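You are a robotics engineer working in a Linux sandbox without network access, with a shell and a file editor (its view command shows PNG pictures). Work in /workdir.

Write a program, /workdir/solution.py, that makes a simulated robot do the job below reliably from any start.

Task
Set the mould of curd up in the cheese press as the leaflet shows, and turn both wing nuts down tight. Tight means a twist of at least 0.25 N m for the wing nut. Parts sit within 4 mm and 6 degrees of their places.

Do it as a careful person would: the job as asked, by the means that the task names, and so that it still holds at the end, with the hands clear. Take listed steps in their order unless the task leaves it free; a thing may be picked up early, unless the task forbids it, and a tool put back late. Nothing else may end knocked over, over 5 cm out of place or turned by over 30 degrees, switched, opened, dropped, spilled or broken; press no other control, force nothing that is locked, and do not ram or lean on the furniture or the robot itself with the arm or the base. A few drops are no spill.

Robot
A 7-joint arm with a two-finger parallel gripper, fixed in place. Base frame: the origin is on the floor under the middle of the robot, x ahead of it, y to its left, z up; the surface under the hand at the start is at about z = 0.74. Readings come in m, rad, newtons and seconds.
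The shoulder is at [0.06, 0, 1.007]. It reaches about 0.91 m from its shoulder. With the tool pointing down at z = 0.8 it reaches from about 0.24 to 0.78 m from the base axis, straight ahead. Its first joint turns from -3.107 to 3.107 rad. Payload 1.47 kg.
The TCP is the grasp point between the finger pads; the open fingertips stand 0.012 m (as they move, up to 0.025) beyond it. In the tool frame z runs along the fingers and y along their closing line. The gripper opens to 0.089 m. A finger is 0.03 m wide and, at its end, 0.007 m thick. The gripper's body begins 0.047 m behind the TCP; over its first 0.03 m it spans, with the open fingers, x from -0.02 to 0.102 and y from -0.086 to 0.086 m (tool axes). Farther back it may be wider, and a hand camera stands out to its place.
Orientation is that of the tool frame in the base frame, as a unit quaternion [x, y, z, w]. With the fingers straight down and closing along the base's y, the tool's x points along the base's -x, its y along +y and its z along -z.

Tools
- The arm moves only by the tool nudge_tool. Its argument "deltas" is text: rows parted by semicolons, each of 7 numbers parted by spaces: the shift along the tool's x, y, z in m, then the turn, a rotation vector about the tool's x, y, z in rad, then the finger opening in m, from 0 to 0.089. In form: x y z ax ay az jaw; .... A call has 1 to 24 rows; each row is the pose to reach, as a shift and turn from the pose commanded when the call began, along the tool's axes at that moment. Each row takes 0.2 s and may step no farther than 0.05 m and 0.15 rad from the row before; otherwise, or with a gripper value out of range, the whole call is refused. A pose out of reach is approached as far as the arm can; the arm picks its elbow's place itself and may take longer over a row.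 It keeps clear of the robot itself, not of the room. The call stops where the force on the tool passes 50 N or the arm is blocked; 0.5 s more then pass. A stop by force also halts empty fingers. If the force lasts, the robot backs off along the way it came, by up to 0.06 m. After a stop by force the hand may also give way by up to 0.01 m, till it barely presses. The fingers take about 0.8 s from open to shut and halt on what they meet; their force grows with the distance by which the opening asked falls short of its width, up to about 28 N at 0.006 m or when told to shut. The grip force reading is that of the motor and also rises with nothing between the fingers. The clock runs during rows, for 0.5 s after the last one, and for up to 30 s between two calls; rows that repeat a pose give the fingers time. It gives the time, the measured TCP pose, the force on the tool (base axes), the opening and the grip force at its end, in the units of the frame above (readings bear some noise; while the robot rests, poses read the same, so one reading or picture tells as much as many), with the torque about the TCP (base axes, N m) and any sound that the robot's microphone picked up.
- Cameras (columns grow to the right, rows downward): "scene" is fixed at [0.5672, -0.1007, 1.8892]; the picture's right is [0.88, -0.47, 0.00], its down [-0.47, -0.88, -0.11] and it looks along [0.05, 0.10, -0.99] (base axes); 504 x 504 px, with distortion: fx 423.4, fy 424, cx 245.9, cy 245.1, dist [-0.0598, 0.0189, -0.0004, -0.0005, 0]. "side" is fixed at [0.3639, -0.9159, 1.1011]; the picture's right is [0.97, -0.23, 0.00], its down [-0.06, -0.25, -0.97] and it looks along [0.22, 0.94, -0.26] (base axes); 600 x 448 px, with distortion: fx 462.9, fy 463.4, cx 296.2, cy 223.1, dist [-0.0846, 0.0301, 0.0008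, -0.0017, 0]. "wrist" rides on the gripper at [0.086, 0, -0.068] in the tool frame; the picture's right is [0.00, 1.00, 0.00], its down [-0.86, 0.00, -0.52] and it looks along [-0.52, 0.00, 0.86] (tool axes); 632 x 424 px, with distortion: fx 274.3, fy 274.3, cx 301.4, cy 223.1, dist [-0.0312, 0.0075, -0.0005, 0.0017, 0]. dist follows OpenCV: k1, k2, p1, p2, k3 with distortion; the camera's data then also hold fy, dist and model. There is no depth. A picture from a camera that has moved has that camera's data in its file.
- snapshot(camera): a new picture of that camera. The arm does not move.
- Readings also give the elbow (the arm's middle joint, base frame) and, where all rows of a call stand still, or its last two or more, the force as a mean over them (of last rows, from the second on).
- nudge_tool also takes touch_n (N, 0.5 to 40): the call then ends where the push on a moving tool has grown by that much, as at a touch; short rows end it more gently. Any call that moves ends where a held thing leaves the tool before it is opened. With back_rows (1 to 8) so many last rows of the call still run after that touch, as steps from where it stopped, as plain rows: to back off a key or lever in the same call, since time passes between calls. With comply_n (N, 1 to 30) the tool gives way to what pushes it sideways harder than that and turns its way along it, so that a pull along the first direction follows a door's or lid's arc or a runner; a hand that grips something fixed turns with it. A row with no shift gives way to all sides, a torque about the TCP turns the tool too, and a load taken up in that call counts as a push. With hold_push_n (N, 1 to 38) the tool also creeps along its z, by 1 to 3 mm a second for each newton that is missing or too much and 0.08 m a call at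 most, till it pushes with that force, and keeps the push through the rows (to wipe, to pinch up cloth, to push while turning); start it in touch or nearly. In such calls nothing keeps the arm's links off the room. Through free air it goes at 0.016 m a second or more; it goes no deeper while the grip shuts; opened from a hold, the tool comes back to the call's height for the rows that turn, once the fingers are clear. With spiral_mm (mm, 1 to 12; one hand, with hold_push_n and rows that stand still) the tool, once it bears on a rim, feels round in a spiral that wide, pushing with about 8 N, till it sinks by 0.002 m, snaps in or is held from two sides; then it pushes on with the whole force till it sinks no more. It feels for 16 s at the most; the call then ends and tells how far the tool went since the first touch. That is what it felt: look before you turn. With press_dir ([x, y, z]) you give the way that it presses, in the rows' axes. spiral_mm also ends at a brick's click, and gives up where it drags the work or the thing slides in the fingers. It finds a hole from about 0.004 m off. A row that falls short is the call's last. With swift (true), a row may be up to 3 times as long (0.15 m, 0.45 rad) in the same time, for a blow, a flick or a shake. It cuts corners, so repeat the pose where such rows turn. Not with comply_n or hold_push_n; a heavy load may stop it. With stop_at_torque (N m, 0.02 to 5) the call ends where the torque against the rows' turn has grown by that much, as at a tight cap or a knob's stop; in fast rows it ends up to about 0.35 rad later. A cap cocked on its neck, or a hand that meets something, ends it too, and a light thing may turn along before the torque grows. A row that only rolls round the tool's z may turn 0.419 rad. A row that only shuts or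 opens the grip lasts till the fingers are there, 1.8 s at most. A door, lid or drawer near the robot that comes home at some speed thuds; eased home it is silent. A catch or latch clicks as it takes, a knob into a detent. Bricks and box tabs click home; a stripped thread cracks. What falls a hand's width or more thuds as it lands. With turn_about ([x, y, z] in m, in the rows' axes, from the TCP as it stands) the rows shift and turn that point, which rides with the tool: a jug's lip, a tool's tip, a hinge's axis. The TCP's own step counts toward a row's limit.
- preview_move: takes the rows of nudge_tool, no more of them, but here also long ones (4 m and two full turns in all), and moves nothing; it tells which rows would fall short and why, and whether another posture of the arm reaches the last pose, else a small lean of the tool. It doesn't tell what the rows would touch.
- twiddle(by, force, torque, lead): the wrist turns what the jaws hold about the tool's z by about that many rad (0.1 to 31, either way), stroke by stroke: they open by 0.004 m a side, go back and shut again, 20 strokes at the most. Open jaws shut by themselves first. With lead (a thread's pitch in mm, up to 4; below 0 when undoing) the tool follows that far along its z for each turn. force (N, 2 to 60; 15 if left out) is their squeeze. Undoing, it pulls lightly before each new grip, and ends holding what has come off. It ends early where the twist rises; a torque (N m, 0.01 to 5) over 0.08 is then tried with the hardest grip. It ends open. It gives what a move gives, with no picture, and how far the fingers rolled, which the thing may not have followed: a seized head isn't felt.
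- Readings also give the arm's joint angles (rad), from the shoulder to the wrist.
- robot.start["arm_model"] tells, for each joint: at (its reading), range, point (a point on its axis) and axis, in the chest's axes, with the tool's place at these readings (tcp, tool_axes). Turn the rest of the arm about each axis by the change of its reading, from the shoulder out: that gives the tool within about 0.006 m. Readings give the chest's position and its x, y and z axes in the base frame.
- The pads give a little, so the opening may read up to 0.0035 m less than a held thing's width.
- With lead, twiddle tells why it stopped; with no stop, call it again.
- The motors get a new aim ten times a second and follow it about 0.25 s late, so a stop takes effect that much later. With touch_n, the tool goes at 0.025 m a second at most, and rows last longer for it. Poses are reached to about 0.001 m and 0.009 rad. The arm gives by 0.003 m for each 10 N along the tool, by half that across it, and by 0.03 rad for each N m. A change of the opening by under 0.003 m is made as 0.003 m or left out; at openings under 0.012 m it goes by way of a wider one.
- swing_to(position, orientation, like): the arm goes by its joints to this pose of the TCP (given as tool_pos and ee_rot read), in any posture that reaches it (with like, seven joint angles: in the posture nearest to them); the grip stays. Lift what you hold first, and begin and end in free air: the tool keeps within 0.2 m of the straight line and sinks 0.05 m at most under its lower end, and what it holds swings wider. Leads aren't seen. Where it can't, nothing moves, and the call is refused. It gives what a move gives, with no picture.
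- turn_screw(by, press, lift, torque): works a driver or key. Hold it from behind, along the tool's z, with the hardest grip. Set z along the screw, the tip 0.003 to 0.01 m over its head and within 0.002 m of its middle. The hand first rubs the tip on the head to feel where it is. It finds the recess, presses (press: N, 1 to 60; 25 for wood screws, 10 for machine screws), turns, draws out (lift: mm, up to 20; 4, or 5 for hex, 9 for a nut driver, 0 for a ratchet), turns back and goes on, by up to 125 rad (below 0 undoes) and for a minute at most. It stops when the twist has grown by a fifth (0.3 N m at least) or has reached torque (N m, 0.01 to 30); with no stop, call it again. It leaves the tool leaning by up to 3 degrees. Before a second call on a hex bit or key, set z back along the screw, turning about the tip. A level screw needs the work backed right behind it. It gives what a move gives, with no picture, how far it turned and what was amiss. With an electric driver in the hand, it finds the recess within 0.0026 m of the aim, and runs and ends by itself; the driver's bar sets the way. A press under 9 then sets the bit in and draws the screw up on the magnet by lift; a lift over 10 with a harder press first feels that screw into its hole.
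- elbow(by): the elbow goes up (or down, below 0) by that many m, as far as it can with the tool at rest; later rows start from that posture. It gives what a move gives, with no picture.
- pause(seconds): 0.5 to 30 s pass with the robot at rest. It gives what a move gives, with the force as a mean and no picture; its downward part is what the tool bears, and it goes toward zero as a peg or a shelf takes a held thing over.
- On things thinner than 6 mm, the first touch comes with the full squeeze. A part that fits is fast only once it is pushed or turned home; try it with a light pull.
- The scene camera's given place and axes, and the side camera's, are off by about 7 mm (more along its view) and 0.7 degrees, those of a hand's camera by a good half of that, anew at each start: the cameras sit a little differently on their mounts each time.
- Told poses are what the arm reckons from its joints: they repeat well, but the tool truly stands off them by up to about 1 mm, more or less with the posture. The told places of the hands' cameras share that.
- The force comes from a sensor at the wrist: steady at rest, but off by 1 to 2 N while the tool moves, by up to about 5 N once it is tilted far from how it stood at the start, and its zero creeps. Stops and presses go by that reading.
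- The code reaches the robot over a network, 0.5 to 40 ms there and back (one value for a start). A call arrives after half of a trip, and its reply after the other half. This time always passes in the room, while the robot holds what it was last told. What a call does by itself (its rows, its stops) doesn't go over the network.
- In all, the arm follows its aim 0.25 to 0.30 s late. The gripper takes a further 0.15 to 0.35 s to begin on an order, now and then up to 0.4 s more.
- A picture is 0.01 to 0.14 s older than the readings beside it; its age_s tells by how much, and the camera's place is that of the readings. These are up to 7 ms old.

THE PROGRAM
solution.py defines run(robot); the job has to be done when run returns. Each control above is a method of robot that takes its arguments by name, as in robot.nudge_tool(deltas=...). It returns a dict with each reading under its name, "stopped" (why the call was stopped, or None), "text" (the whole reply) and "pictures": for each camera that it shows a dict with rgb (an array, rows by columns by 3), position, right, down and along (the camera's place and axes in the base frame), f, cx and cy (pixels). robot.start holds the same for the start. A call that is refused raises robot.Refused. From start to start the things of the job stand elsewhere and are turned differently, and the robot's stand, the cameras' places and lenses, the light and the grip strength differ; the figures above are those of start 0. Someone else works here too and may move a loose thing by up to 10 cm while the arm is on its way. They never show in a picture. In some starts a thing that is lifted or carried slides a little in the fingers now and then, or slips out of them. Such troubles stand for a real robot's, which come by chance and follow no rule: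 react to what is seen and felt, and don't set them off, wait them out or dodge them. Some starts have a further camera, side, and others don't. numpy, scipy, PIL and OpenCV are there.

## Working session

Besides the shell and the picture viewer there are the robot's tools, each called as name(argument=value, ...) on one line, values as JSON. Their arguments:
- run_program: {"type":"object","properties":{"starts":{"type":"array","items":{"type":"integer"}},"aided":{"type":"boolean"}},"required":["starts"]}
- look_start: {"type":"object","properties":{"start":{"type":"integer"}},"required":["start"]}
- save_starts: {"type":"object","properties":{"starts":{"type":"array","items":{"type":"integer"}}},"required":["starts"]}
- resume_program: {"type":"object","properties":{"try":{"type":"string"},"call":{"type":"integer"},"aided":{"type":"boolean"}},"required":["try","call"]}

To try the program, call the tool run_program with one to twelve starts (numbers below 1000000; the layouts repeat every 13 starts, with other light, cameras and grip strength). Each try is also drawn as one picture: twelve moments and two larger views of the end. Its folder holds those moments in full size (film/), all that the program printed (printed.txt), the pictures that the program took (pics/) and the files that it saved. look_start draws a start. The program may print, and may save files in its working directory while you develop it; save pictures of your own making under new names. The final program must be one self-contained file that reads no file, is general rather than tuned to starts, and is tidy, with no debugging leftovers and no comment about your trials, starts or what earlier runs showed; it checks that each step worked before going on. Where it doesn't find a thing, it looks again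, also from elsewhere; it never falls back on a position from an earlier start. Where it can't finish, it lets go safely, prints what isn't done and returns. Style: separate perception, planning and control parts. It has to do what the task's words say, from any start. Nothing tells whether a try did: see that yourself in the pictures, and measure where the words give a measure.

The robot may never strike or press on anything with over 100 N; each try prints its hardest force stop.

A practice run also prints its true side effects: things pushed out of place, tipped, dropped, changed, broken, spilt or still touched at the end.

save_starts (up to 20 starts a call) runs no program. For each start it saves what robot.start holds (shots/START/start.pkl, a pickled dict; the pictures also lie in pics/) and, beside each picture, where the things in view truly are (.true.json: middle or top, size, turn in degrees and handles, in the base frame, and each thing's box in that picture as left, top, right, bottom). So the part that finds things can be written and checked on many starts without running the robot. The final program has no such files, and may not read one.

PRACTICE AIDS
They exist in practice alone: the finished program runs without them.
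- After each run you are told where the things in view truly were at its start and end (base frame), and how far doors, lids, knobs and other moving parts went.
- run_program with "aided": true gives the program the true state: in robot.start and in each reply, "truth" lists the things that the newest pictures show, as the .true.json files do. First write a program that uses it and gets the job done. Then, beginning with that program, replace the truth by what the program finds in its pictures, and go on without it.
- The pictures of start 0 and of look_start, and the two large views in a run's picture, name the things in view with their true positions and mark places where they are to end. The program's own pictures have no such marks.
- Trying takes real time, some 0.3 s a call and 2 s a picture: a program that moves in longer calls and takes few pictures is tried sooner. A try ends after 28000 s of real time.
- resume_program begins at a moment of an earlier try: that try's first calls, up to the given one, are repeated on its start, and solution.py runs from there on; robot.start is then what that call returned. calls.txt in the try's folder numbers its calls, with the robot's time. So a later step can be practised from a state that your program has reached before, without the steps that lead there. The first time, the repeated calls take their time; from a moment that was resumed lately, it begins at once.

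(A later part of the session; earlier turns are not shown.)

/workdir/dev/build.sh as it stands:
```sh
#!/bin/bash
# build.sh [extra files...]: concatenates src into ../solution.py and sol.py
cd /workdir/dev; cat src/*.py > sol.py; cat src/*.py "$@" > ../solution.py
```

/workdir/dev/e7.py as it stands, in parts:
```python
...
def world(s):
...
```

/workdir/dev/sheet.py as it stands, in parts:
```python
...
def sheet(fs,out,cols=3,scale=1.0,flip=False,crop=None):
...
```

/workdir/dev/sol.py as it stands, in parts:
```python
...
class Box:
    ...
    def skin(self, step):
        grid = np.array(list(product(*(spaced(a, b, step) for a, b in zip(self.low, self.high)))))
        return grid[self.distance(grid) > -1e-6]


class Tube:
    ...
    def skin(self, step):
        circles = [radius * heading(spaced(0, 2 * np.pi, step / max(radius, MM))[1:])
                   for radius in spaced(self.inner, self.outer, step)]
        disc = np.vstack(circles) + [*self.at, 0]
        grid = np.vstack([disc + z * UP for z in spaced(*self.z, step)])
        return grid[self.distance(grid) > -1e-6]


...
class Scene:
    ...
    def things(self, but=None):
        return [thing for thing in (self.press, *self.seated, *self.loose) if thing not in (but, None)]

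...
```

```bash
cd /workdir/dev && cat src/60_skills.py src/70_job.py dbg.py
```

```text
class Hand:
    """The arm among the things: it takes clear ways and knows what it holds."""

    def __init__(self, arm, scene):
        self.arm, self.scene, self.planner = arm, scene, Planner(arm.reach, scene)
        self.load = None        # the held thing, in the tool's frame

    def held(self):
        """The held thing in the base frame."""
        return Thing(self.load.shape, self.arm.tool @ self.load.pose)

    def holds(self):
        return self.load is not None and self.arm.gap > self.arm.opening + 2 * MM

    def travel(self, target):
        way = self.planner.path(self.arm.tool, self.planner.within_reach(target), self.arm.gap, self.load)
        if way is None:
            raise Mishap("there is no clear way for the hand")
        self.arm.go(*way, stride=0.025 if self.load else 0.035)

    def overview(self, bearing):
        """A pose above all things."""
        place = self.arm.reach.shoulder * [1, 1, 0] + 0.52 * heading(bearing) + (self.scene.table + 0.35) * UP
        return tool_pose(place, bearing, 25 * DEG)

    def unwind(self):
        """Brings the upper arm back when it has wound itself far round."""
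        if abs(self.arm.joints[2]) > 1.0:
            self.travel(self.overview(self.arm.reach.bearing(self.arm.tool[:3, 3])))
            self.arm.swing(self.arm.tool)


# ======================================================================================
# Control: skills
# ======================================================================================

class Scout:
    """Moves the camera about to find the things."""
    LARGE = {BOARD: 1, TRAY: 1, BAR: 2, MOULD: 1, FOLLOWER: 1, BLOCK: 1, CUP: 1, LEAFLET: 1}
    SMALL = {WASHER: 2, NUT: 2, SPRING: 2}

    def __init__(self, hand):
        self.hand, self.arm, self.scene, self.eye = hand, hand.arm, hand.scene, hand.scene.eye
        self.middle = self.arm.reach.shoulder * [1, 1, 0] + [0.54, 0.05, self.scene.table]

    def survey(self):
        self.arm.lift(max(self.scene.table + 0.36 - self.arm.tool[2, 3], 0.0), stride=0.03)
        wide = self._sweep((-28, 8, 40))
        self.eye.align_on_fingers(wide)
        if not self._find_press(wide):
            wide += self._sweep((-50, -10, 25, 60))
            if not self._find_press(wide):
                raise Mishap("the press is nowhere to be seen")
        for shape, count in self.LARGE.items():
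            self.scene.discover(shape, wide, self.middle, 0.6, count)
        for board in self.scene.stock(BOARD):
            close = [self.look_at(board.place, 0.16)]
            for shape, count in self.SMALL.items():
                self.scene.discover(shape, close, board.place, 0.2, count)

    def _sweep(self, degrees):
        first, *rest = sorted(np.array(degrees) * DEG, reverse=bool(self.arm.tool[1, 3] > 0))
        self.arm.swing(self.hand.overview(first))
        pictures = [self.arm.picture()]
        for bearing in rest:
            self.arm.go(self.hand.overview(bearing))
            pictures.append(self.arm.picture())
        return pictures

    def _find_press(self, wide):
        """Finds the press, and with it how the camera sits on the hand."""
        found = self.eye.search(PRESS, wide, self.middle, 0.4)
        if not found or found[0][1] < 0.25:
            return False
        rough, close = found[0][0], []
        for azimuth in self.arm.reach.bearing(rough[:3, 3]) + np.array([100, 0, -100]) * DEG:
            self.arm.go(self.hand.planner.within_reach(tool_pose(apply(rough, (0, -0.03, 0.3)), azimuth)))
            close.append(self.arm.picture())
        press, share = self.eye.calibrate(rough, wide + close)
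        if share >= Scene.SURE:
            self.scene.press, self.scene.table = Thing(PRESS, press), press[2, 3]
        return share >= Scene.SURE

    def look_at(self, place, height):
        self.hand.travel(self.hand.planner.viewpoint(place, height, self.arm.gap))
        return self.arm.picture()

    def find(self, shape, near):
        """Looks for one more such thing, first near a place and then all over the table."""
        spots = [self.arm.reach.shoulder * [1, 1, 0] + radius * heading(bearing) for radius in (0.44, 0.66)
                 for bearing in spaced(-0.75, 0.85, 0.25 / radius)]
        for spot in [near, *sorted(spots, key=lambda spot: length(spot[:2] - near[:2]))]:
            picture = self.look_at(spot, 0.18)
            self.scene.refresh(picture)
            if thing := self.scene.discover(shape, [picture], spot, 0.2):
                return thing
        raise Failure(f"a {shape.name} is nowhere to be seen")


class Fitter:
    """Picks the parts up and puts them in their places."""

    def __init__(self, hand, scout):
        self.hand, self.scout = hand, scout
        self.arm, self.scene, self.planner = hand.arm, hand.scene, hand.planner
        self.gripped = None     # the picture of the held thing as it was taken

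    def fetch(self, step):
        """Takes up a part for the step, and gives the grasp."""
        stock = self.scene.stock(step.shape) or [self.scout.find(step.shape, self.scout.middle)]
        thing = min(stock, key=lambda thing: length(thing.place[:2]))
        return self.pick(thing, *seat_of(step, self.scene.press))

    def pick(self, thing, seat, entry):
        arm, scene, lift = self.arm, self.scene, lift_for(thing.shape)
        grasp = self._approach(thing, seat, entry)
        target = grasp.taking(thing)
        arm.settle(raised(target, lift - 0.03))
        if arm.lower([(lift - 0.035, 5 * MM), (lift - 0.03, MM)], force=6):
            raise Mishap(f"the fingers met something at the {thing.shape.name}")
        arm.settle(target)
        scene.confirm(thing, [arm.picture()])
        arm.set_jaws(grasp.grip.width - 0.008)
        if not -0.005 < arm.gap - grasp.grip.width < 0.002:
            raise Mishap(f"the fingers did not close on the {thing.shape.name}")
        thing.pose = target @ grasp.hold
        self.gripped = arm.picture()
        scene.confirm(thing, [self.gripped])
        self.hand.load = Thing(thing.shape, inverse(arm.tool) @ thing.pose)
        scene.loose.remove(thing)
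        if arm.lift(lift):
            raise Mishap(f"the {thing.shape.name} did not come up")
        return grasp

    def _approach(self, thing, seat, entry):
        """Brings the open hand over a thing, and follows it if it has been moved."""
        for _ in range(4):
            grasp = self.planner.grasp(thing, GRIPS[thing.shape], seat, entry)
            if grasp is None:
                raise Mishap(f"there is no way to grip the {thing.shape.name}")
            planned = thing.pose
            self.hand.travel(raised(grasp.taking(thing), lift_for(thing.shape)))
            self.arm.set_jaws(grasp.grip.opening)
            picture = self.arm.picture()
            self.scene.refresh(picture)
            if not self.scene.confirm(thing, [picture]):
                self.scene.loose.remove(thing)
                self.scout.find(thing.shape, thing.place)
                raise Mishap(f"the {thing.shape.name} was no longer where it had been")
            change = inverse(planned) @ thing.pose
            if length(change[:3, 3]) < 0.006 and length(turn_of(change)) < 0.15:
                return grasp
        raise Mishap(f"the {thing.shape.name} does not stay in its place")

    def line_up(self, step, turn):
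        """Brings the held part to 3 mm over the mouth of its seat."""
        def aim(height):
            seat, entry = seat_of(step, self.scene.press)
            return raised(seat, entry + height) @ pose(turn=turn * UP) @ inverse(self.hand.load.pose)

        self.hand.travel(aim(self.planner.HOVER))
        picture = self.arm.picture()
        self.scene.eye.in_hand(step.shape, self.hand.load.pose, self.gripped)
        self.scene.eye.in_hand(step.shape, self.hand.load.pose, picture)
        self.scene.confirm_press(picture, [self.hand.held()])
        self.arm.settle(aim(3 * MM))

    def seat(self, step):
        arm, scene = self.arm, self.scene
        grasp = self.fetch(step)
        self.line_up(step, grasp.seat_turn)
        seat, entry = seat_of(step, scene.press)

        def above():
            return self.hand.held().place[2] - seat[2, 3]

        def sink():
            beyond = 0.5 * MM if step.mouth is None else step.slack + 2 * MM
            return arm.lower([(min(8 * MM, above()), MM), (above() - step.slack, 4 * MM),
                              (above() + beyond, MM)], force=4)

        if sink() and self.hand.holds() and above() > max(step.slack, entry - 4 * MM):
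            arm.bear_down([arm.aim] * 3, 3, spiral_mm=3)
            sink()
        if not self.hand.holds() or abs(above()) > step.slack:
            raise Mishap(f"the {step.shape.name} did not go down to its seat")
        step.part = self.release()
        scene.seated.append(step.part)
        picture = arm.picture()
        scene.confirm_press(picture)
        scene.confirm(step.part, [picture])

    def release(self):
        """Lets go of the held thing, lifts the hand off it, and gives it as it now stands."""
        held = self.hand.held()
        self.arm.set_jaws(GRIPS[held.shape].opening)
        self.hand.load = None
        self.arm.lift(lift_for(held.shape))
        return Thing(held.shape, pose(held.place, yaw_of(held.pose) * UP))

    def set_aside(self):
        """Puts the held thing down on a free place of the table."""
        held, reach = self.hand.held(), self.arm.reach
        for spot in self.planner.free_spots(held):
            turn = reach.bearing(spot) - reach.bearing(held.place)
            target = moved(held.pose, spot - held.place, turn * UP) @ inverse(self.hand.load.pose)
            if self.planner.room(target, GRIPS[held.shape].opening, self.scene.things()) >= 1:
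                self.hand.travel(raised(target, 0.03))
                self.arm.lower([(0.02, 4 * MM), (0.036, MM)], force=4)
                self.scene.loose.append(self.release())
                return
        raise Failure(f"there is no room to put the {held.shape.name} down")

    def back_off(self):
        """After a mishap, frees the hand and finds what it has lost."""
        arm, hand = self.arm, self.hand
        if hand.holds():
            arm.lift(self._clearing(hand.load), stride=5 * MM)
            self.set_aside()
            return
        lost, hand.load = hand.load and hand.held(), None
        arm.set_jaws(min(arm.gap + 0.02, WIDE_OPEN))
        arm.lift(self._clearing(None) + 0.02, stride=0.01)
        if lost:
            self.scout.find(lost.shape, lost.place)

    def _clearing(self, load):
        """How far the hand has to rise to be clear of all things."""
        return next((height for height in np.arange(0, 0.3, 0.01) if self.planner.room(
            raised(self.arm.tool, height), self.arm.gap, self.scene.things(), load) >= 1), 0.3)


class Tightener:
    """Starts the wing nuts on their rods and turns them down, half a turn at a stroke."""
    PITCH = 1.5 * MM
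    TIGHT = 0.33                # N m, with a margin for the reading's noise
    WIDE = 0.064                # the opening at which the fingers pass the wings
    ROLL_STEP = 0.14

    def __init__(self, fitter):
        self.fitter, self.hand, self.arm, self.scene = fitter, fitter.hand, fitter.arm, fitter.scene
        self.hold = GRIPS[NUT].hold(0, 0, 0, 0)

    def start(self, step):
        """Puts a nut on its rod and turns it till it holds against a light pull."""
        arm = self.arm
        self.fitter.fetch(step)
        for attempt in range(3):
            seat, _ = seat_of(step, self.scene.press)
            self.fitter.line_up(step, arm.reach.bearing(seat[:3, 3]) + np.pi / 2 - yaw_of(seat))
            if not arm.lower([(0.01, 0.5 * MM)], force=4) or not self.hand.holds():
                break
            if attempt:
                arm.bear_down([arm.aim] * 3, 3, spiral_mm=2)
            arm.bear_down([arm.aim @ pose(turn=roll * UP) for roll in spaced(0, np.pi, self.ROLL_STEP)[1:]], 3)
            pull = [raised(arm.aim, height) for height in spaced(0, 5.5 * MM, 0.5 * MM)[1:]]
            if arm.follow(pull, touch_n=6) and self.hand.holds():
                step.part, self.hand.load = self.hand.held(), None
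                self.scene.seated.append(step.part)
                arm.set_jaws(self.WIDE)
                return
        raise Mishap("the wing nut did not take the thread")

    def _tool(self, step, roll, height=0.0):
        place = apply(self.scene.press.pose, (*step.at, 0))
        place[2] = step.part.place[2] + height
        return pose(place, (self.arm.reach.bearing(place) + roll) * UP) @ inverse(self.hold)

    def _roll(self, step):
        """The roll, far back, at which the wings lie between the fingers."""
        return wrap(yaw_of(step.part.pose) - self.arm.reach.bearing(step.part.place) - 0.83, np.pi) + 0.83

    def _stroke(self, step):
        """Takes a new grip on the hub and turns it. Gives the twist, if that ended the stroke."""
        arm, nut, first = self.arm, step.part, self._roll(step)
        rolls = spaced(arm.reach.attitude(arm.aim)[1], first, self.ROLL_STEP)[1:]
        if arm.follow([self._tool(step, roll) for roll in rolls]):
            raise Mishap("the fingers met the wing nut")
        idle = arm.moment[2]
        arm.set_jaws(GRIPS[NUT].width - 0.008)
        if abs(arm.gap - GRIPS[NUT].width) > 0.004:
            raise Mishap("the fingers did not close on the wing nut's hub")
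        twist, lead = 0.0, self.PITCH / (2 * np.pi)
        rolls = spaced(first, -np.pi / 2, self.ROLL_STEP)[1:]
        if arm.follow([self._tool(step, roll, (roll - first) * lead) for roll in rolls], stop_at_torque=0.45):
            arm.follow([arm.aim @ pose(turn=0.02 * UP)] * 3)
            twist = arm.moment[2] - idle
        turned = first - arm.reach.attitude(arm.tool)[1]
        nut.pose = moved(nut.pose, -turned * lead * UP, -turned * UP)
        arm.set_jaws(self.WIDE)
        return twist

    def _leave(self):
        self.arm.lift(0.03)
        self.scene.confirm_press(self.arm.picture())

    def run_down(self, step):
        """Turns a nut down to just over its washer."""
        seat, _ = seat_of(step, self.scene.press)
        while step.part.place[2] - seat[2, 3] > self.PITCH and self._stroke(step) < self.TIGHT / 2:
            pass
        self._leave()

    def tighten(self, steps):
        """Turns the nuts by turns, till each one stands the twist without going on."""
        firm = 0
        for visit in range(24):
            step = steps[visit % len(steps)]
            self.hand.travel(self._tool(step, self._roll(step), 0.03))
            self.arm.settle(self._tool(step, self._roll(step)))
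            height = step.part.place[2]
            tight = any(self._stroke(step) >= self.TIGHT for _ in range(2))
            still = height - step.part.place[2] < self.PITCH / 6
            firm = (firm + 1 if still else 1) if tight else 0
            if firm > len(steps):
                return self._leave()
            self._leave()
        raise Failure("the wing nuts do not get tight")


# ======================================================================================
# Control: the job
# ======================================================================================

class Job:
    TABLE = 0.74
    ATTEMPTS = 6

    def __init__(self, robot):
        self.hand = Hand(Arm(robot), Scene(Eye(), self.TABLE))
        self.scout = Scout(self.hand)
        self.fitter = Fitter(self.hand, self.scout)
        self.tightener = Tightener(self.fitter)
        self.parts, self.nuts = leaflet_steps()

    def attempt(self, skill, *arguments):
        for _ in range(self.ATTEMPTS):
            try:
                self.hand.unwind()
                return skill(*arguments)
            except Mishap as mishap:
                print(f"Trying again: {mishap}.")
                self.fitter.back_off()
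        raise Failure("a step went wrong again and again")

    def work(self):
        if self.hand.scene.press is None:
            self.scout.survey()
        for step in self.parts:
            if not step.part:
                self.attempt(self.fitter.seat, step)
        for step in self.nuts:
            if not step.part:
                self.attempt(self.tightener.start, step)
                self.tightener.run_down(step)
        self.tightener.tighten(self.nuts)
        self.scout.look_at(self.hand.scene.press.place, 0.35)


def run(robot):
    job = Job(robot)
    try:
        job.work()
        print("Done.")
    except (Mishap, Failure) as trouble:
        print(f"Not done: {trouble}.")


# ---------------- debugging hooks (dev only) ----------------
import pickle as _pk, time as _tm, traceback as _tb, os as _os
np.set_printoptions(precision=1, suppress=True, linewidth=200)
_LOG=[]; _PICS=[]; _S={'n':0,'truth':None,'t0':_tm.time(),'w':None,'v':0}
def _log(*a):
    with open('log.txt','a') as f: f.write(f"[{_S['n']}] "+' '.join(str(x) for x in a)+'\n')
def _p(M): return f"{M[:3,3]*1e3} r{turn_of(M)/DEG}"
_TN={'cheese press base':'press','cheese mould':'mould','mould follower':'follower','press spring':'spring','thrust washer':'washer'}
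def _terr(shape,P):
    T=[t for t in (_S['truth'] or []) if _TN.get(t['name'],t['name'])==shape.name and 'centre' in t]
    if not T: return ''
    c=apply(P,(shape.bounds.low+shape.bounds.high)/2)
    t=min(T,key=lambda t:length(c-t['centre']))
    return f" err{(c-t['centre'])*1e3}"+(f" yaw {wrap(yaw_of(P)-t['yaw']*DEG,shape.period)/DEG:.1f}" if shape.period and 'yaw' in t else '')+(f" TILT {t['tilt']}" if t.get('tilt') else '')
class _Robot:
    def __init__(s,r): s._r=r; s.start=r.start; s.Refused=r.Refused
    def __getattr__(s,name):
        def f(**k):
            _S['n']+=1
            if _tm.time()-_S['t0']>_S.get('limit',3000): raise TimeoutError
            try: o=getattr(s._r,name)(**k)
            except s._r.Refused as e: _log('REFUSED',name,e,str(k)[:200]); raise
            if name=='snapshot':
                _S['truth']=o.get('truth'); w=_S['w'].hand
                d=dict(o['pictures'][k['camera']]); d['rgb']=cv2.imencode('.jpg',d['rgb'],[cv2.IMWRITE_JPEG_QUALITY,98,cv2.IMWRITE_JPEG_SAMPLING_FACTOR,cv2.IMWRITE_JPEG_SAMPLING_FACTOR_444])[1]
                _PICS.append(dict(n=_S['n'],data=d,tool=w.arm.tool,gap=w.arm.gap,truth=o.get('truth'),corr=w.scene.eye.correction,camera=k['camera'],
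                    stack=[x.name for x in _tb.extract_stack()[-9:-2] if x.name!='f'],step=_S.get('step'),table=w.scene.table,seated=len(w.scene.seated),
                    things=[(t.shape.name,t.pose.copy()) for t in w.scene.things()],load=w.load and (w.load.shape.name,w.load.pose.copy())))
                _log('pic',len(_PICS)-1,('LOAD'+_terr(w.load.shape,w.held().pose)) if w.load else '')
            else:
                d=k.get('deltas','').split(';'); kk={a:b for a,b in k.items() if a not in('deltas','position','orientation','like','press_dir')}
                snd=[l for l in o['text'].split('\n') if 'sound' in l.lower() or 'heard' in l.lower()]
                _log('   ',name[:5],len(d),kk or '','->',np.array(o['tool_pos'])*1e3,'F',np.array(o['force']),'M',np.array(o['moment'])*100,'gap',round(o['finger_gap']*1e3,1),'t',round(o['clock']),
                     'J',np.array(o['joint angles']),('STOP '+o['stopped'][:60]) if o['stopped'] else '',*snd)
                if 'spiral_mm' in k or _S['v']: _log('      TEXT',o['text'][:_S['v'] or 200].replace('\n',' | '))
            return o
        return f
def _wrap(cls,name,after=None,before=None):
    if not hasattr(cls,name): return
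    g=getattr(cls,name)
    def f(self,*a,**k):
        b=before(self,*a,**k) if before else None
        t=_tm.process_time(); r=g(self,*a,**k)
        if after:
            try: after(self,r,b,_tm.process_time()-t,*a,**k)
            except Exception as e: _log('hook',name,repr(e))
        return r
    setattr(cls,name,f)
_wrap(Job,'__init__',before=lambda s,r:_S.update(w=s))
_wrap(Eye,'measure',after=lambda s,r,b,t,*a,**k:_S.update(share=r[1]))
_wrap(Eye,'calibrate',after=lambda s,r,b,t,*a:_log('calibrate',_p(s.correction),round(r[1],2),_terr(PRESS,r[0])))
_wrap(Eye,'in_hand',after=lambda s,r,b,t,shape,hold,pic,*a:_log('in_hand',shape.name,'d',(r[0]-hold)[:3,3]*1e3,turn_of(r[0]@inverse(hold))/DEG,round(r[1],2)))
_wrap(Scene,'discover',after=lambda s,r,b,t,shape,*a,**k:_log('discover',shape.name,[f'{x.place*1e3}{_terr(shape,x.pose)}' for x in s.stock(shape)],f'{t:.1f}s'))
_wrap(Scene,'confirm',before=lambda s,th,*a,**k:th.pose.copy(),after=lambda s,r,b,t,th,*a,**k:_log('confirm',th.shape.name,r,round(_S['share'],2),'d',(th.pose-b)[:3,3]*1e3,_terr(th.shape,th.pose)))
_wrap(Scene,'confirm_press',before=lambda s,*a:s.press.pose.copy(),after=lambda s,r,b,t,*a:_log('press',r,round(_S['share'],2),'d',(s.press.pose-b)[:3,3]*1e3,f'{wrap(yaw_of(s.press.pose)-yaw_of(b))/DEG:.2f}',_terr(PRESS,s.press.pose)))
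_wrap(Scene,'refresh',before=lambda s,*a,**k:{t:t.place.copy() for t in s.loose},after=lambda s,r,b,t,*a,**k:_log('refresh',[(x.shape.name,(x.place-b[x])*1e3,_terr(x.shape,x.pose)) for x in s.loose if x in b and length(x.place-b[x])>0.003],f'{t:.1f}s'))
_wrap(Planner,'grasp',after=lambda s,r,b,t,th,*a:_log('grasp',th.shape.name,r and f"tilt {np.arccos(-r.hold[2,2])/DEG:.0f} lean {r.lean/DEG:.0f} roll {s.reach.attitude(r.taking(th))[1]:.1f} spare {s.reach.spare(r.taking(th))*1e3:.0f}",f'{t:.1f}s'))
_wrap(Planner,'path',after=lambda s,r,b,t,st,en,gap,load=None:_log('path',r and [(x[:3,3]*1e3).round() for x in r],f'{t:.1f}s'))
_wrap(Tightener,'_stroke',after=lambda s,r,b,t,st,*a:_log('stroke',st.at[0],'twist',r and round(r,2),'z',round((st.part.place[2]+0.0135)*1e3,1)))
def _lost(s,shape,*a,**k):
    _log('FIND',shape.name,a[0]*1e3)
_wrap(Scout,'find',before=_lost)
_wrap(Scout,'look_at',after=lambda s,r,b,t,*a,**k:_log('look',[(x['name'],x['centre'],x.get('tilt')) for x in _S['truth'] or [] if _TN.get(x['name'],x['name'])==_S.get('step') or (x.get('tilt',0)>3 and x['name']!='leaflet')]))
def _state(j):
    w=j.hand
    return dict(n=_S['n'],corr=w.scene.eye.correction,table=w.scene.table,press=w.scene.press.pose,loose=[(t.shape.name,t.pose) for t in w.scene.loose],
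                parts=[x.part and x.part.pose for x in j.parts+j.nuts],opening=w.arm.opening,footing=list(w.scene.footing))
_STATES=[]
def _begin(s,skill,*a):
    _S['step']=a[0].shape.name if a and isinstance(a[0],Step) else None
    _log('=====',_S['step'],round(_tm.time()-_S['t0']))
    if s.hand.scene.press: _STATES.append(_state(s))
_wrap(Job,'attempt',before=_begin,after=lambda s,r,b,t,sk,st=None,*a:isinstance(st,Step) and _log('seated',st.shape.name,st.part and _p(inverse(s.hand.scene.press.pose)@st.part.pose)))
_SH={s.name:s for s in (PRESS,LEAFLET,BOARD,CUP,TRAY,MOULD,FOLLOWER,BLOCK,BAR,SPRING,WASHER,NUT)}
def _restore(robot,path,n):
    st=_pk.loads(path)
    j=Job(robot); w=j.hand; w.scene.eye.correction=st['corr']; w.scene.table=st['table']; w.scene.press=Thing(PRESS,st['press']); w.arm.opening=st['opening']
    w.scene.loose=[Thing(_SH[a],b) for a,b in st['loose']]; w.scene.footing=st['footing']; _S['n']=n
    for x,p in zip(j.parts+j.nuts,st['parts']):
        if p is not None: x.part=Thing(x.shape,p); w.scene.seated.append(x.part)
    return j
_mi=Mishap.__init__
Mishap.__init__=lambda s,*a:(_log('MISHAP',*a),_mi(s,*a))[1]
Failure.__init__=lambda s,*a:(_log('FAILURE',*a),_mi(s,*a))[1]
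_run=run
def run(robot):
    try: _run(_Robot(robot))
    except Exception as e: _log(_tb.format_exc()); print('EXC',repr(e))
    finally:
        _log('cpu',round(_tm.process_time()),'real',round(_tm.time()-_S['t0'])); _pk.dump((_PICS,_STATES),open('rec.pkl','wb'))
```

```bash
cd /workdir/dev && cat lib.py e7.py f4.py drops.py mkres.py lg.sh st2.py st3.py show2.py; ls data; ls /workdir /workdir/*/ | head -60
```

```text
import pickle,sys,cv2,numpy as np,time
import sol
from sol import *
from sheet import sheet
np.set_printoptions(precision=2,suppress=True,linewidth=170)
STARTS=[0,1,3,4,5,6,7,8,10,11,12]
NAMES={'cheese press base':PRESS,'whey cup':CUP,'whey tray':TRAY,'cheese mould':MOULD,'mould follower':FOLLOWER,'pusher block':BLOCK,'press bar':BAR,'press spring':SPRING,'thrust washer':WASHER,'wing nut':NUT,'peg board':BOARD,'leaflet':LEAFLET}
def true_pose(t):
    s=NAMES[t['name']]; z=0.748 if s in (SPRING,WASHER,NUT) else 0.74
    P=pose([*t['centre'][:2],z],t['yaw']*DEG*UP)
    dy={PRESS:0.03,TRAY:0.013,LEAFLET:-0.095}.get(s,0)
    return P@pose([0,dy,0])
def load(s):
    T,out=pickle.load(open(f'/workdir/dev/data/005_start{s}/rec.pkl','rb'))
    things=[Thing(NAMES[k],true_pose(t)) for k,v in T.items() for t in v]
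    return things,[Picture(o[1],o[2],o[3]) for o in out]
def draw(eye,pic,things,scale=2,im=None,col=(0,0,255)):
    if im is None: im=cv2.resize(np.uint8(np.clip(pic.rgb[...,::-1],0,255)),None,fx=scale,fy=scale,interpolation=cv2.INTER_CUBIC)
    back=inverse(eye.camera(pic))
    for t in things:
        tc=back@t.pose; e=t.shape.edges(inverse(tc)[:3,3]); e=e[~t.shape.hides(e[:,:3],inverse(tc)[:3,3])]
        p=apply(tc,e[:,:3]); p=p[p[:,2]>0.02]
        for u in (pic.project(p)+0.5)*scale-0.5:
            if abs(u).max()<5000: cv2.circle(im,(int(round(u[0]*16)),int(round(u[1]*16))),12,col,-1,cv2.LINE_AA,4)
    return im
SH={s.name:s for s in vars(sol).values() if isinstance(s,Shape)}
def rec(run):
    import os,shutil
    p=f'/workdir/dev/data/{run}/rec.pkl'
    if not os.path.exists(p):
        os.makedirs(os.path.dirname(p),exist_ok=True); shutil.copy(f'/workdir/runs/{run}/rec.pkl',p); shutil.copy(f'/workdir/runs/{run}/log.txt',os.path.dirname(p))
    return pickle.load(open(p,'rb'))[0]
def unpack(r):
    d=dict(r['data']); d['rgb']=cv2.imdecode(d['rgb'],1)
    pic=Picture(d,r['tool'],r['gap']); eye=Eye(); eye.correction=r['corr']
    things=[Thing(SH[a],b) for a,b in r['things']]
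    load=r['load'] and Thing(SH[r['load'][0]],r['tool']@r['load'][1])
    return eye,pic,things,load
# offline planning over all layouts
from lib import *
import glob,json
def world(s):
    st=pickle.load(open(f'/workdir/shots/{s}/start.pkl','rb'))
    if s in STARTS: things=load(s)[0]
    else:
        T={}
        for f in glob.glob(f'/workdir/shots/{s}/**/*.true.json',recursive=True):
            d=json.load(open(f)); d=d['things'] if isinstance(d,dict) else d
            for t in d: T[(t['name'],tuple(t['centre']))]=t
        things=[Thing(NAMES[t['name']],true_pose(t)) for t in T.values() if t['name'] in NAMES]
    sc=Scene(Eye(),0.74); sc.press=[t for t in things if t.shape is PRESS][0]; sc.loose=[t for t in things if t.shape is not PRESS]
    return Planner(Reach(st),sc),sc
if __name__=='__main__':
  for s in map(int,sys.argv[1:]):
    pl,sc=world(s); parts,nuts=leaflet_steps(); cur=None; print('start',s,len(sc.loose))
    for st in parts+nuts:
        seat,entry=seat_of(st,sc.press); g=GRIPS[st.shape]
        if not sc.stock(st.shape): print('  missing',st.shape.name); st.part=Thing(st.shape,seat); sc.seated.append(st.part); continue
        th=min(sc.stock(st.shape),key=lambda t:length(t.place[:2])); t0=time.time()
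        r=pl.grasp(th,g,seat,entry); t1=time.time()
        msg=f'  {st.shape.name:12s} '
        if r:
            a,b=r.taking(th),r.tool(seat,r.seat_turn); o=sc.things(th)
            msg+=f"lean {r.lean/DEG:.0f} tilt {np.arccos(-r.hold[2,2])/DEG:2.0f} roll {pl.reach.attitude(a)[1]:4.1f} {pl.reach.attitude(b)[1]:4.1f} spare {pl.reach.spare(a)*1e3:3.0f} {pl.reach.spare(raised(b,entry))*1e3:3.0f} room {pl.room(raised(a,.004),g.opening,o):.2f} {pl.room(raised(b,.004),g.opening,o):.2f} {t1-t0:.1f}s"
            h=raised(a,lift_for(st.shape)); L=Thing(st.shape,r.hold); e=pl.within_reach(raised(b,entry+0.025))
            for k,(p,q,gap,load_) in enumerate([(cur,h,g.opening,None),(h,e,g.width,L)]):
                if k: sc.loose.remove(th)
                if p is None: continue
                t0=time.time(); w=pl.path(p,q,gap,load_)
                if w is None: msg+=' NO PATH'; continue
                msg+=f" | path {length(np.diff([x[:3,3] for x in (p,*w)],axis=0)).sum():.2f} z{max(x[2,3] for x in w):.2f} room {min(pl.room(x,gap,sc.things(),load_) for x in pl.reach.through(p,w,0.01,0.1)):.2f} {time.time()-t0:.1f}s"
            cur=raised(b,lift_for(st.shape))
        else: msg+='NO GRASP'; sc.loose.remove(th)
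        print(msg); st.part=Thing(st.shape,seat); sc.seated.append(st.part)
from drops import *
ims=[]; prev={}
for tag,shape,spot,t,rs in drops():
    if t['centre'][2]<0.5 or tag[3:] in ('s3:15',): continue
    if len(sys.argv)>1 and not any(k in shape.name or k==tag[3:] for k in sys.argv[1:]): continue
    eye,pic,things,_=unpack(rs[0]); sc=Scene(eye,rs[0]['table']); sc.press=things[0]; sc.loose=things[1:]
    for old in prev.setdefault(tag.split(':')[0],[]):
        sc.loose=[old if x.shape.name==old.shape.name and length((x.middle-old.middle)[:2])<0.02 else x for x in sc.loose]
    pics=[unpack(r)[1] for r in rs[1:]]; c=np.array(t['centre'])
    t0=time.time(); S=sc.suspects(shape,pic,spot); t1=time.time()
    d=[round(length((p-c)[:2])*1e3) for p in S]; msg=''
    for p in [p for p in S if length((p-c)[:2])>0.03][:1]:
        th=sc.examine(shape,pics,p)
        if th: sc.loose.remove(th); msg=f' FALSE {(th.middle-c)*1e3}'
    th=sc.examine(shape,pics,c+0.005)
    mid=(shape.bounds.low+shape.bounds.high)/2
    print(tag[3:],shape.name[-6:],t['tilt'],d,f'{t1-t0:.0f}s',th and (th.fallen,round(np.arccos(th.pose[2,2])/DEG),((apply(th.pose,mid)-c)*1e3).round().astype(int).tolist(),float(round(eye.measure(th.shape,th.pose,pics,sc.things(th),reaches=(2,)).share,2))),f'{time.time()-t1:.0f}s',msg,flush=True)
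    if th: prev[tag.split(':')[0]].append(th)
from lib import *
import glob
def drops(prefixes=('013',)):
    out=[]
    for pre in prefixes:
      for run in sorted({x.split('/')[-1] for x in glob.glob(f'/workdir/runs/{pre}_*')+glob.glob(f'/workdir/dev/data/{pre}_*')}):
        R=rec(run)
        for i,r in enumerate(R):
            if 'drop' in r: out.append((f"{run.replace('_start','s')}:{i}",SH[r['drop'][0]],r['drop'][1],r['drop'][2],R[i:i+4]))
    return out
def crop(eye,pic,c,half=45,sc=2,im=None):
    if im is None: im=draw(eye,pic,[],sc)
    u=pic.project(apply(inverse(eye.camera(pic)),c))*sc
    return cv2.getRectSubPix(im,(2*half*sc,)*2,(float(u[0]),float(u[1])))
if __name__=='__main__':
    ims=[]
    for tag,shape,spot,t,rs in drops():
        if t['tilt'] in(0,180): continue
        eye,pic,_,_=unpack(rs[2]); im=crop(eye,pic,t['centre'],*( (45,2) if shape.radius<0.03 else (90,1)))
        cv2.putText(im,f"{tag[3:]} {t['tilt']} d{length(spot[:2]-t['centre'][:2])*100:.0f}",(2,12),0,0.45,(0,255,255),1); ims.append(im)
    sheet(ims,'/workdir/view/a.png',cols=8)
# mkres.py run call script : builds a solution that resumes at a saved state
import pickle,sys,subprocess
run,n,script=sys.argv[1],int(sys.argv[2]),sys.argv[3]
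import os
p=f'/workdir/runs/{run}/rec.pkl'
st=[x for x in pickle.load(open(p if os.path.exists(p) else f'data/{run}/rec.pkl','rb'))[1] if x['n']==n][-1]
open('/tmp/res.py','w').write(f"\n_ST={pickle.dumps(st)!r}\ndef _run(robot):\n    w=_restore(robot,_ST,{n}); go_on(w,robot)\n"+open(script).read())
subprocess.run(['./build.sh','dbg.py','/tmp/res.py'])
#!/bin/bash
# lg.sh run [from-pattern] : condensed log
sed -n "/${2:-=====}/,\$p" /workdir/runs/$1/log.txt | grep -v ' pic \|path\|refresh \[\]\|elbow\|settled\|^  \|^Trace' | grep -v 'nudge [0-9]*  ->.*\] $' | sed 's/ J \[[^]]*\]//; s/stopped in row/row/; s/: the force on the tool changed.*/ touch/' | cut -c1-${3:-150}
# per-edge statistics over recorded pictures
from lib import *
import glob,itertools
def cases(shape,prefix='012'):
    for run in sorted(glob.glob(f'/workdir/dev/data/{prefix}_*')):
        R=rec(run.split('/')[-1])
        for i,r in enumerate(R):
            if r['step']!=shape.name or 'find' in r['stack']: continue
            kind={'pick':'hover','fetch':'grasp','seat':'held','start':'held','attempt':'seated'}.get(r['stack'][-2],'other')
            eye,pic,things,load=unpack(r)
            th=load or min([t for t in things if t.shape is shape],key=lambda t:length(t.place-pic.tool[:3,3]))
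            yield f"{run.split('/')[-1].replace('_start','s')}:{i}",kind,eye,pic,th,[t for t in things if t is not th]
def stats(shape,comps):
    D={}
    for tag,kind,eye,pic,th,others in cases(shape):
        P,sh=eye.measure(shape,th.pose,[pic],others,reaches=(3,2)) if kind!='held' else (th.pose,0)
        tc=inverse(eye.camera(pic))@P; sc=[Thing(shape,tc),*eye._screens(pic,others)]
        for name,e in comps.items():
            e=e(inverse(tc)[:3,3]) if callable(e) else e
            if not len(e): continue
            e=e[pic.shows(apply(tc,e[:,:3]),sc)]
            if len(e)<5: continue
            m=EdgeMatch(pic,e,tc,3); ok=m.weight>0
            D.setdefault(name,{}).setdefault(kind,[]).append((m.agrees(tc).mean(),np.median(-m.misses(tc)[ok]) if ok.any() else np.nan))
    for name,d in D.items(): print(f'{shape.name[-6:]:6s} {name:12s}',' '.join(f'{k} {np.mean(v,0)[0]:.2f}/{np.min(v,0)[0]:.2f} {np.nanmean(v,0)[1]:+.1f}' for k,v in sorted(d.items())))
if __name__=='__main__':
    stats(MOULD,{'rim':MOULD.outline[0],'rimANY':ring(.0411,.072,ANY),**{f'curd{z}':ring(.0379,z,ANY) for z in(.04,.042,.044)},'foot':MOULD.details[1],'fl':lambda e:flanks(*MOULD.sides[0],e)})
    stats(WASHER,{'top':WASHER.outline[0],'topANY':ring(.0151,.008,ANY),'hole':WASHER.outline[1],'holeANY':ring(.0053,.007,ANY,hole=True),'foot':ring(.015,0,ANY),'hfoot':ring(.0053,.001,ANY,hole=True)})
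    stats(CUP,{'top':CUP.outline[0],'topANY':ring(.0205,.033,ANY),'out':ring(.0222,.033,ANY),'foot':CUP.details[0],'footANY':ring(.022,.001,ANY),'fl':lambda e:flanks(*CUP.sides[0],e),'flANY':lambda e:flanks(CUP.sides[0][0],ANY,e)})
    stats(SPRING,{'top':SPRING.outline[0],'hole':SPRING.outline[1],'topANY':ring(.011,.0384,ANY),'foot':ring(.0112,.001,ANY),'fl':lambda e:flanks(*SPRING.sides[0],e)})
# true and displaced shares over recorded pictures
from st2 import *
for shape in (CUP,TRAY,MOULD,FOLLOWER,BLOCK,BAR,SPRING,WASHER,NUT):
    if len(sys.argv)>1 and not any(k in shape.name for k in sys.argv[1:]): continue
    D={}
    for tag,kind,eye,pic,th,others in cases(shape):
        if kind in('other','held'): continue
        row=[]
        for skew in (99,0.5):
            EdgeMatch.MOST_SKEW=skew
            f=lambda P:best_of(eye.measure(shape,P,[pic],others,reaches=r) for r in ((8,5,3,2),(3,2)))
            a=f(th.pose); b=[f(moved(th.pose,0.012*heading(k))) for k in (0.,2.,4.)]
            row+=[a.share,max([x.share for x in b if length((x.pose-a.pose)[:3,3])>0.003],default=0)]
        D.setdefault(kind,[]).append(row)
    for k,v in D.items():
        v=np.array(v); print(f'{shape.name[-6:]:6s} {k:6s} n{len(v):3d}',*(f'| true {np.sort(v[:,j])[:2]} med {np.median(v[:,j]):.2f} false med {np.median(v[:,j+1]):.2f} max {v[:,j+1].max():.2f}' for j in (0,2)))
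# show2.py scale cols run:idx[b][@x0,y0,x1,y1] ...
from lib import *
sc=float(sys.argv[1]); ims=[]; C={}
for a in sys.argv[3:]:
    a,_,crop=a.partition('@'); run,i=a.split(':'); bare=i.endswith('b'); i=int(i.rstrip('b'))
    run=run.replace('s','_start'); R=C.setdefault(run,None) or rec(run); C[run]=R
    eye,pic,things,load=unpack(R[i])
    im=draw(eye,pic,[] if bare else things,sc)
    if load and not bare: draw(eye,pic,[load],sc,im,(0,255,0))
    if crop: x0,y0,x1,y1=[int(int(v)*sc) for v in crop.split(',')]; im=im[y0:y1,x0:x1].copy()
    cv2.putText(im,a,(5,18),0,0.6,(0,255,255),2); ims.append(im)
sheet(ims,'/workdir/view/a.png',cols=int(sys.argv[2]))
004_start0
005_start0
005_start1
005_start10
005_start11
005_start12
005_start3
005_start4
005_start5
005_start6
005_start7
005_start8
006_start0
007_start1
007_start5
008_start0
008_start1
008_start5
009_start5
011_start5
012_start0
012_start1
012_start10
012_start11
012_start12
012_start2
012_start3
012_start4
012_start6
012_start7
012_start8
012_start9
013_start2
013_start3
013_start5
013_start6
013_start7
013_start8
cal005.pkl
/workdir:
dev
pics
runs
shots
solution.py
start0
view

/workdir/dev/:
ba.py
build.sh
cam.py
d1.py
data
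dbg.py
dims.py
drops.py
e1.py
e2.py
e3.py
e4.py
e5.py
e6.py
e7.py
f1.py
f2.py
f3.py
f4.py
f5.py
f6.py
lg.sh
lib.py
lib0.py
ls_pics.py
m1.py
m2.py
m3.py
mkres.py
mos.py
old_models_param.py
r1.py
rect.py
sheet.py
show.py
show2.py
sol.py
src
src_ctx3
st1.py
st2.py
st3.py
t1.py
t2.py
t3.py
t4.py
v1.py
x0.npy
x1.py
```

```bash
cd /workdir/dev
./build.sh; cat > lay.py <<'E'
from e7 import *
ims=[]
for s in range(13):
    pl,sc=world(s); im=np.full((330,400,3),255,np.uint8)
    def px(p): return (int(200-(p[1]-0.05)*330),int(325-(p[0]-0.0)*330))
    for t in sc.things():
        for p in t.skin[::3]: cv2.circle(im,px(p),0,(int(min(255,(p[2]-0.74)*2000)),80,120),-1)
    for r in(0.3,0.5,0.7): cv2.circle(im,px(pl.reach.shoulder),int(r*330),(200,200,200))
    cv2.putText(im,f'{s} z{pl.reach.shoulder[2]:.2f}',(5,18),0,0.5,(0,0,0)); ims.append(im)
sheet(ims,'/workdir/view/a.png',cols=4)
E
python lay.py; cat /workdir/runs/012_start1/calls.txt 2>/dev/null | tail -3; ls /workdir/runs | tr '\n' ' '
```

```text
218 317.9 s nudge_tool
219 319.0 s nudge_tool
220 320.6 s nudge_tool
002_start0 003_start0 004_start0 005_start0 005_start1 005_start10 005_start11 005_start12 005_start2 005_start3 005_start4 005_start5 005_start6 005_start7 005_start8 006_start0 007_start1 007_start5 008_start0 008_start1 008_start5 009_start5 010_start5 011_start5 012_start0 012_start1 012_start10 012_start11 012_start12 012_start2 012_start3 012_start4 012_start6 012_start7 012_start8 012_start9 013_start2 013_start3 013_start5 013_start6 013_start7 013_start8 
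```

View /workdir/view/a.png

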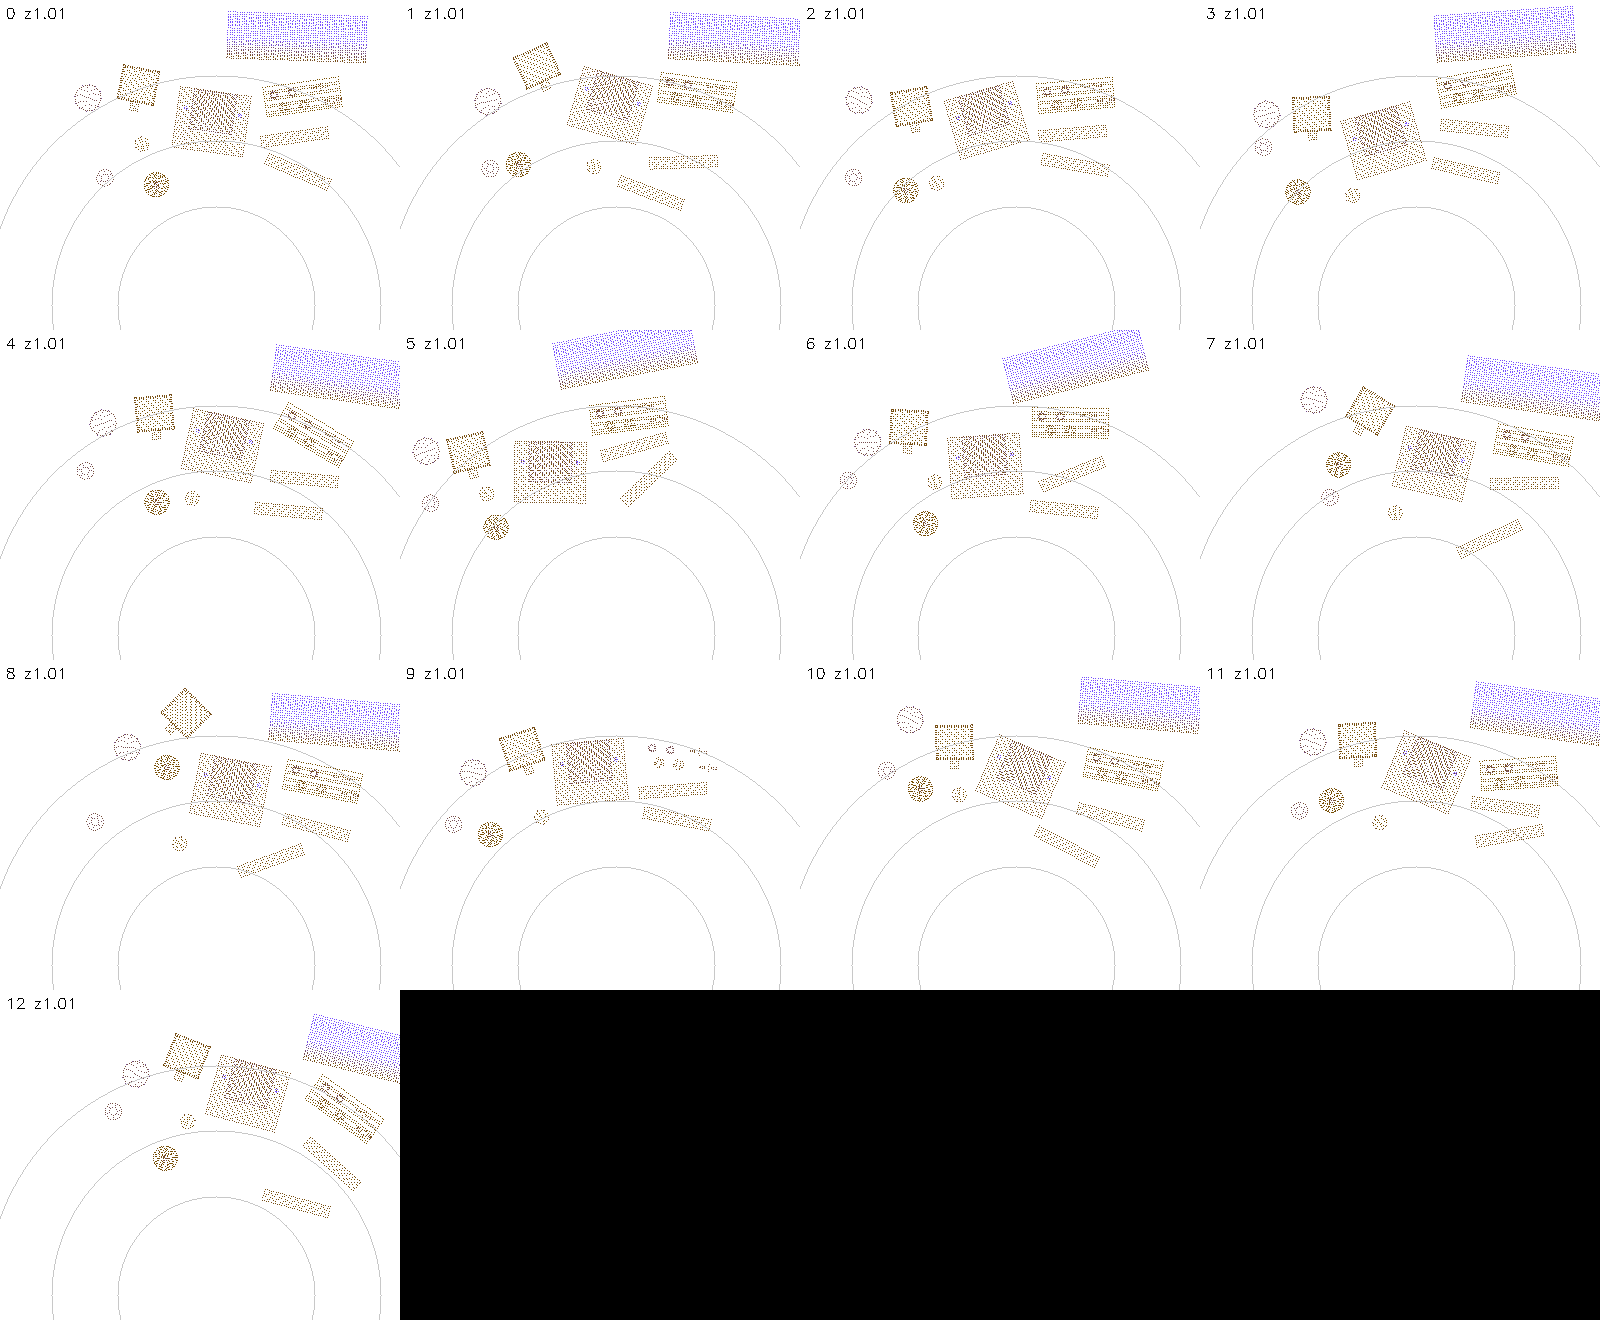

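View /workdir/start0/pics/000_side.png

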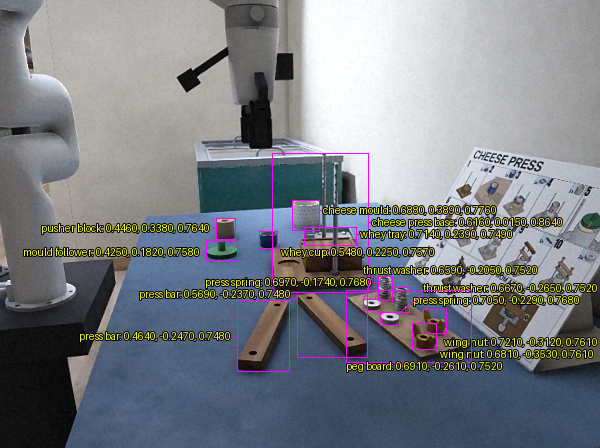

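```bash
cd /workdir/dev && grep -c . data/012_*/log.txt >/dev/null; for s in 0 1 2 3 4 6 7 8 9 10 11 12; do echo $s $(tail -1 /workdir/runs/012_start$s/printed.txt | cut -c1-100) $(grep -c stroke data/012_start$s/log.txt); done
```

```text
0 Not done: a step went wrong again and again. 0
1 Not done: a step went wrong again and again. 0
2 Not done: the arm was stopped on its way (it fell short). 0
3 Done. 22
4 Not done: a whey cup is nowhere to be seen. 0
6 Done. 24
7 Not done: the arm was stopped on its way (it fell short). 0
8 Not done: a wing nut is nowhere to be seen. 7
9 Not done: a wing nut is nowhere to be seen. 10
10 Not done: a wing nut is nowhere to be seen. 0
11 Not done: a spring is nowhere to be seen. 0
12 Not done: a wing nut is nowhere to be seen. 7
```

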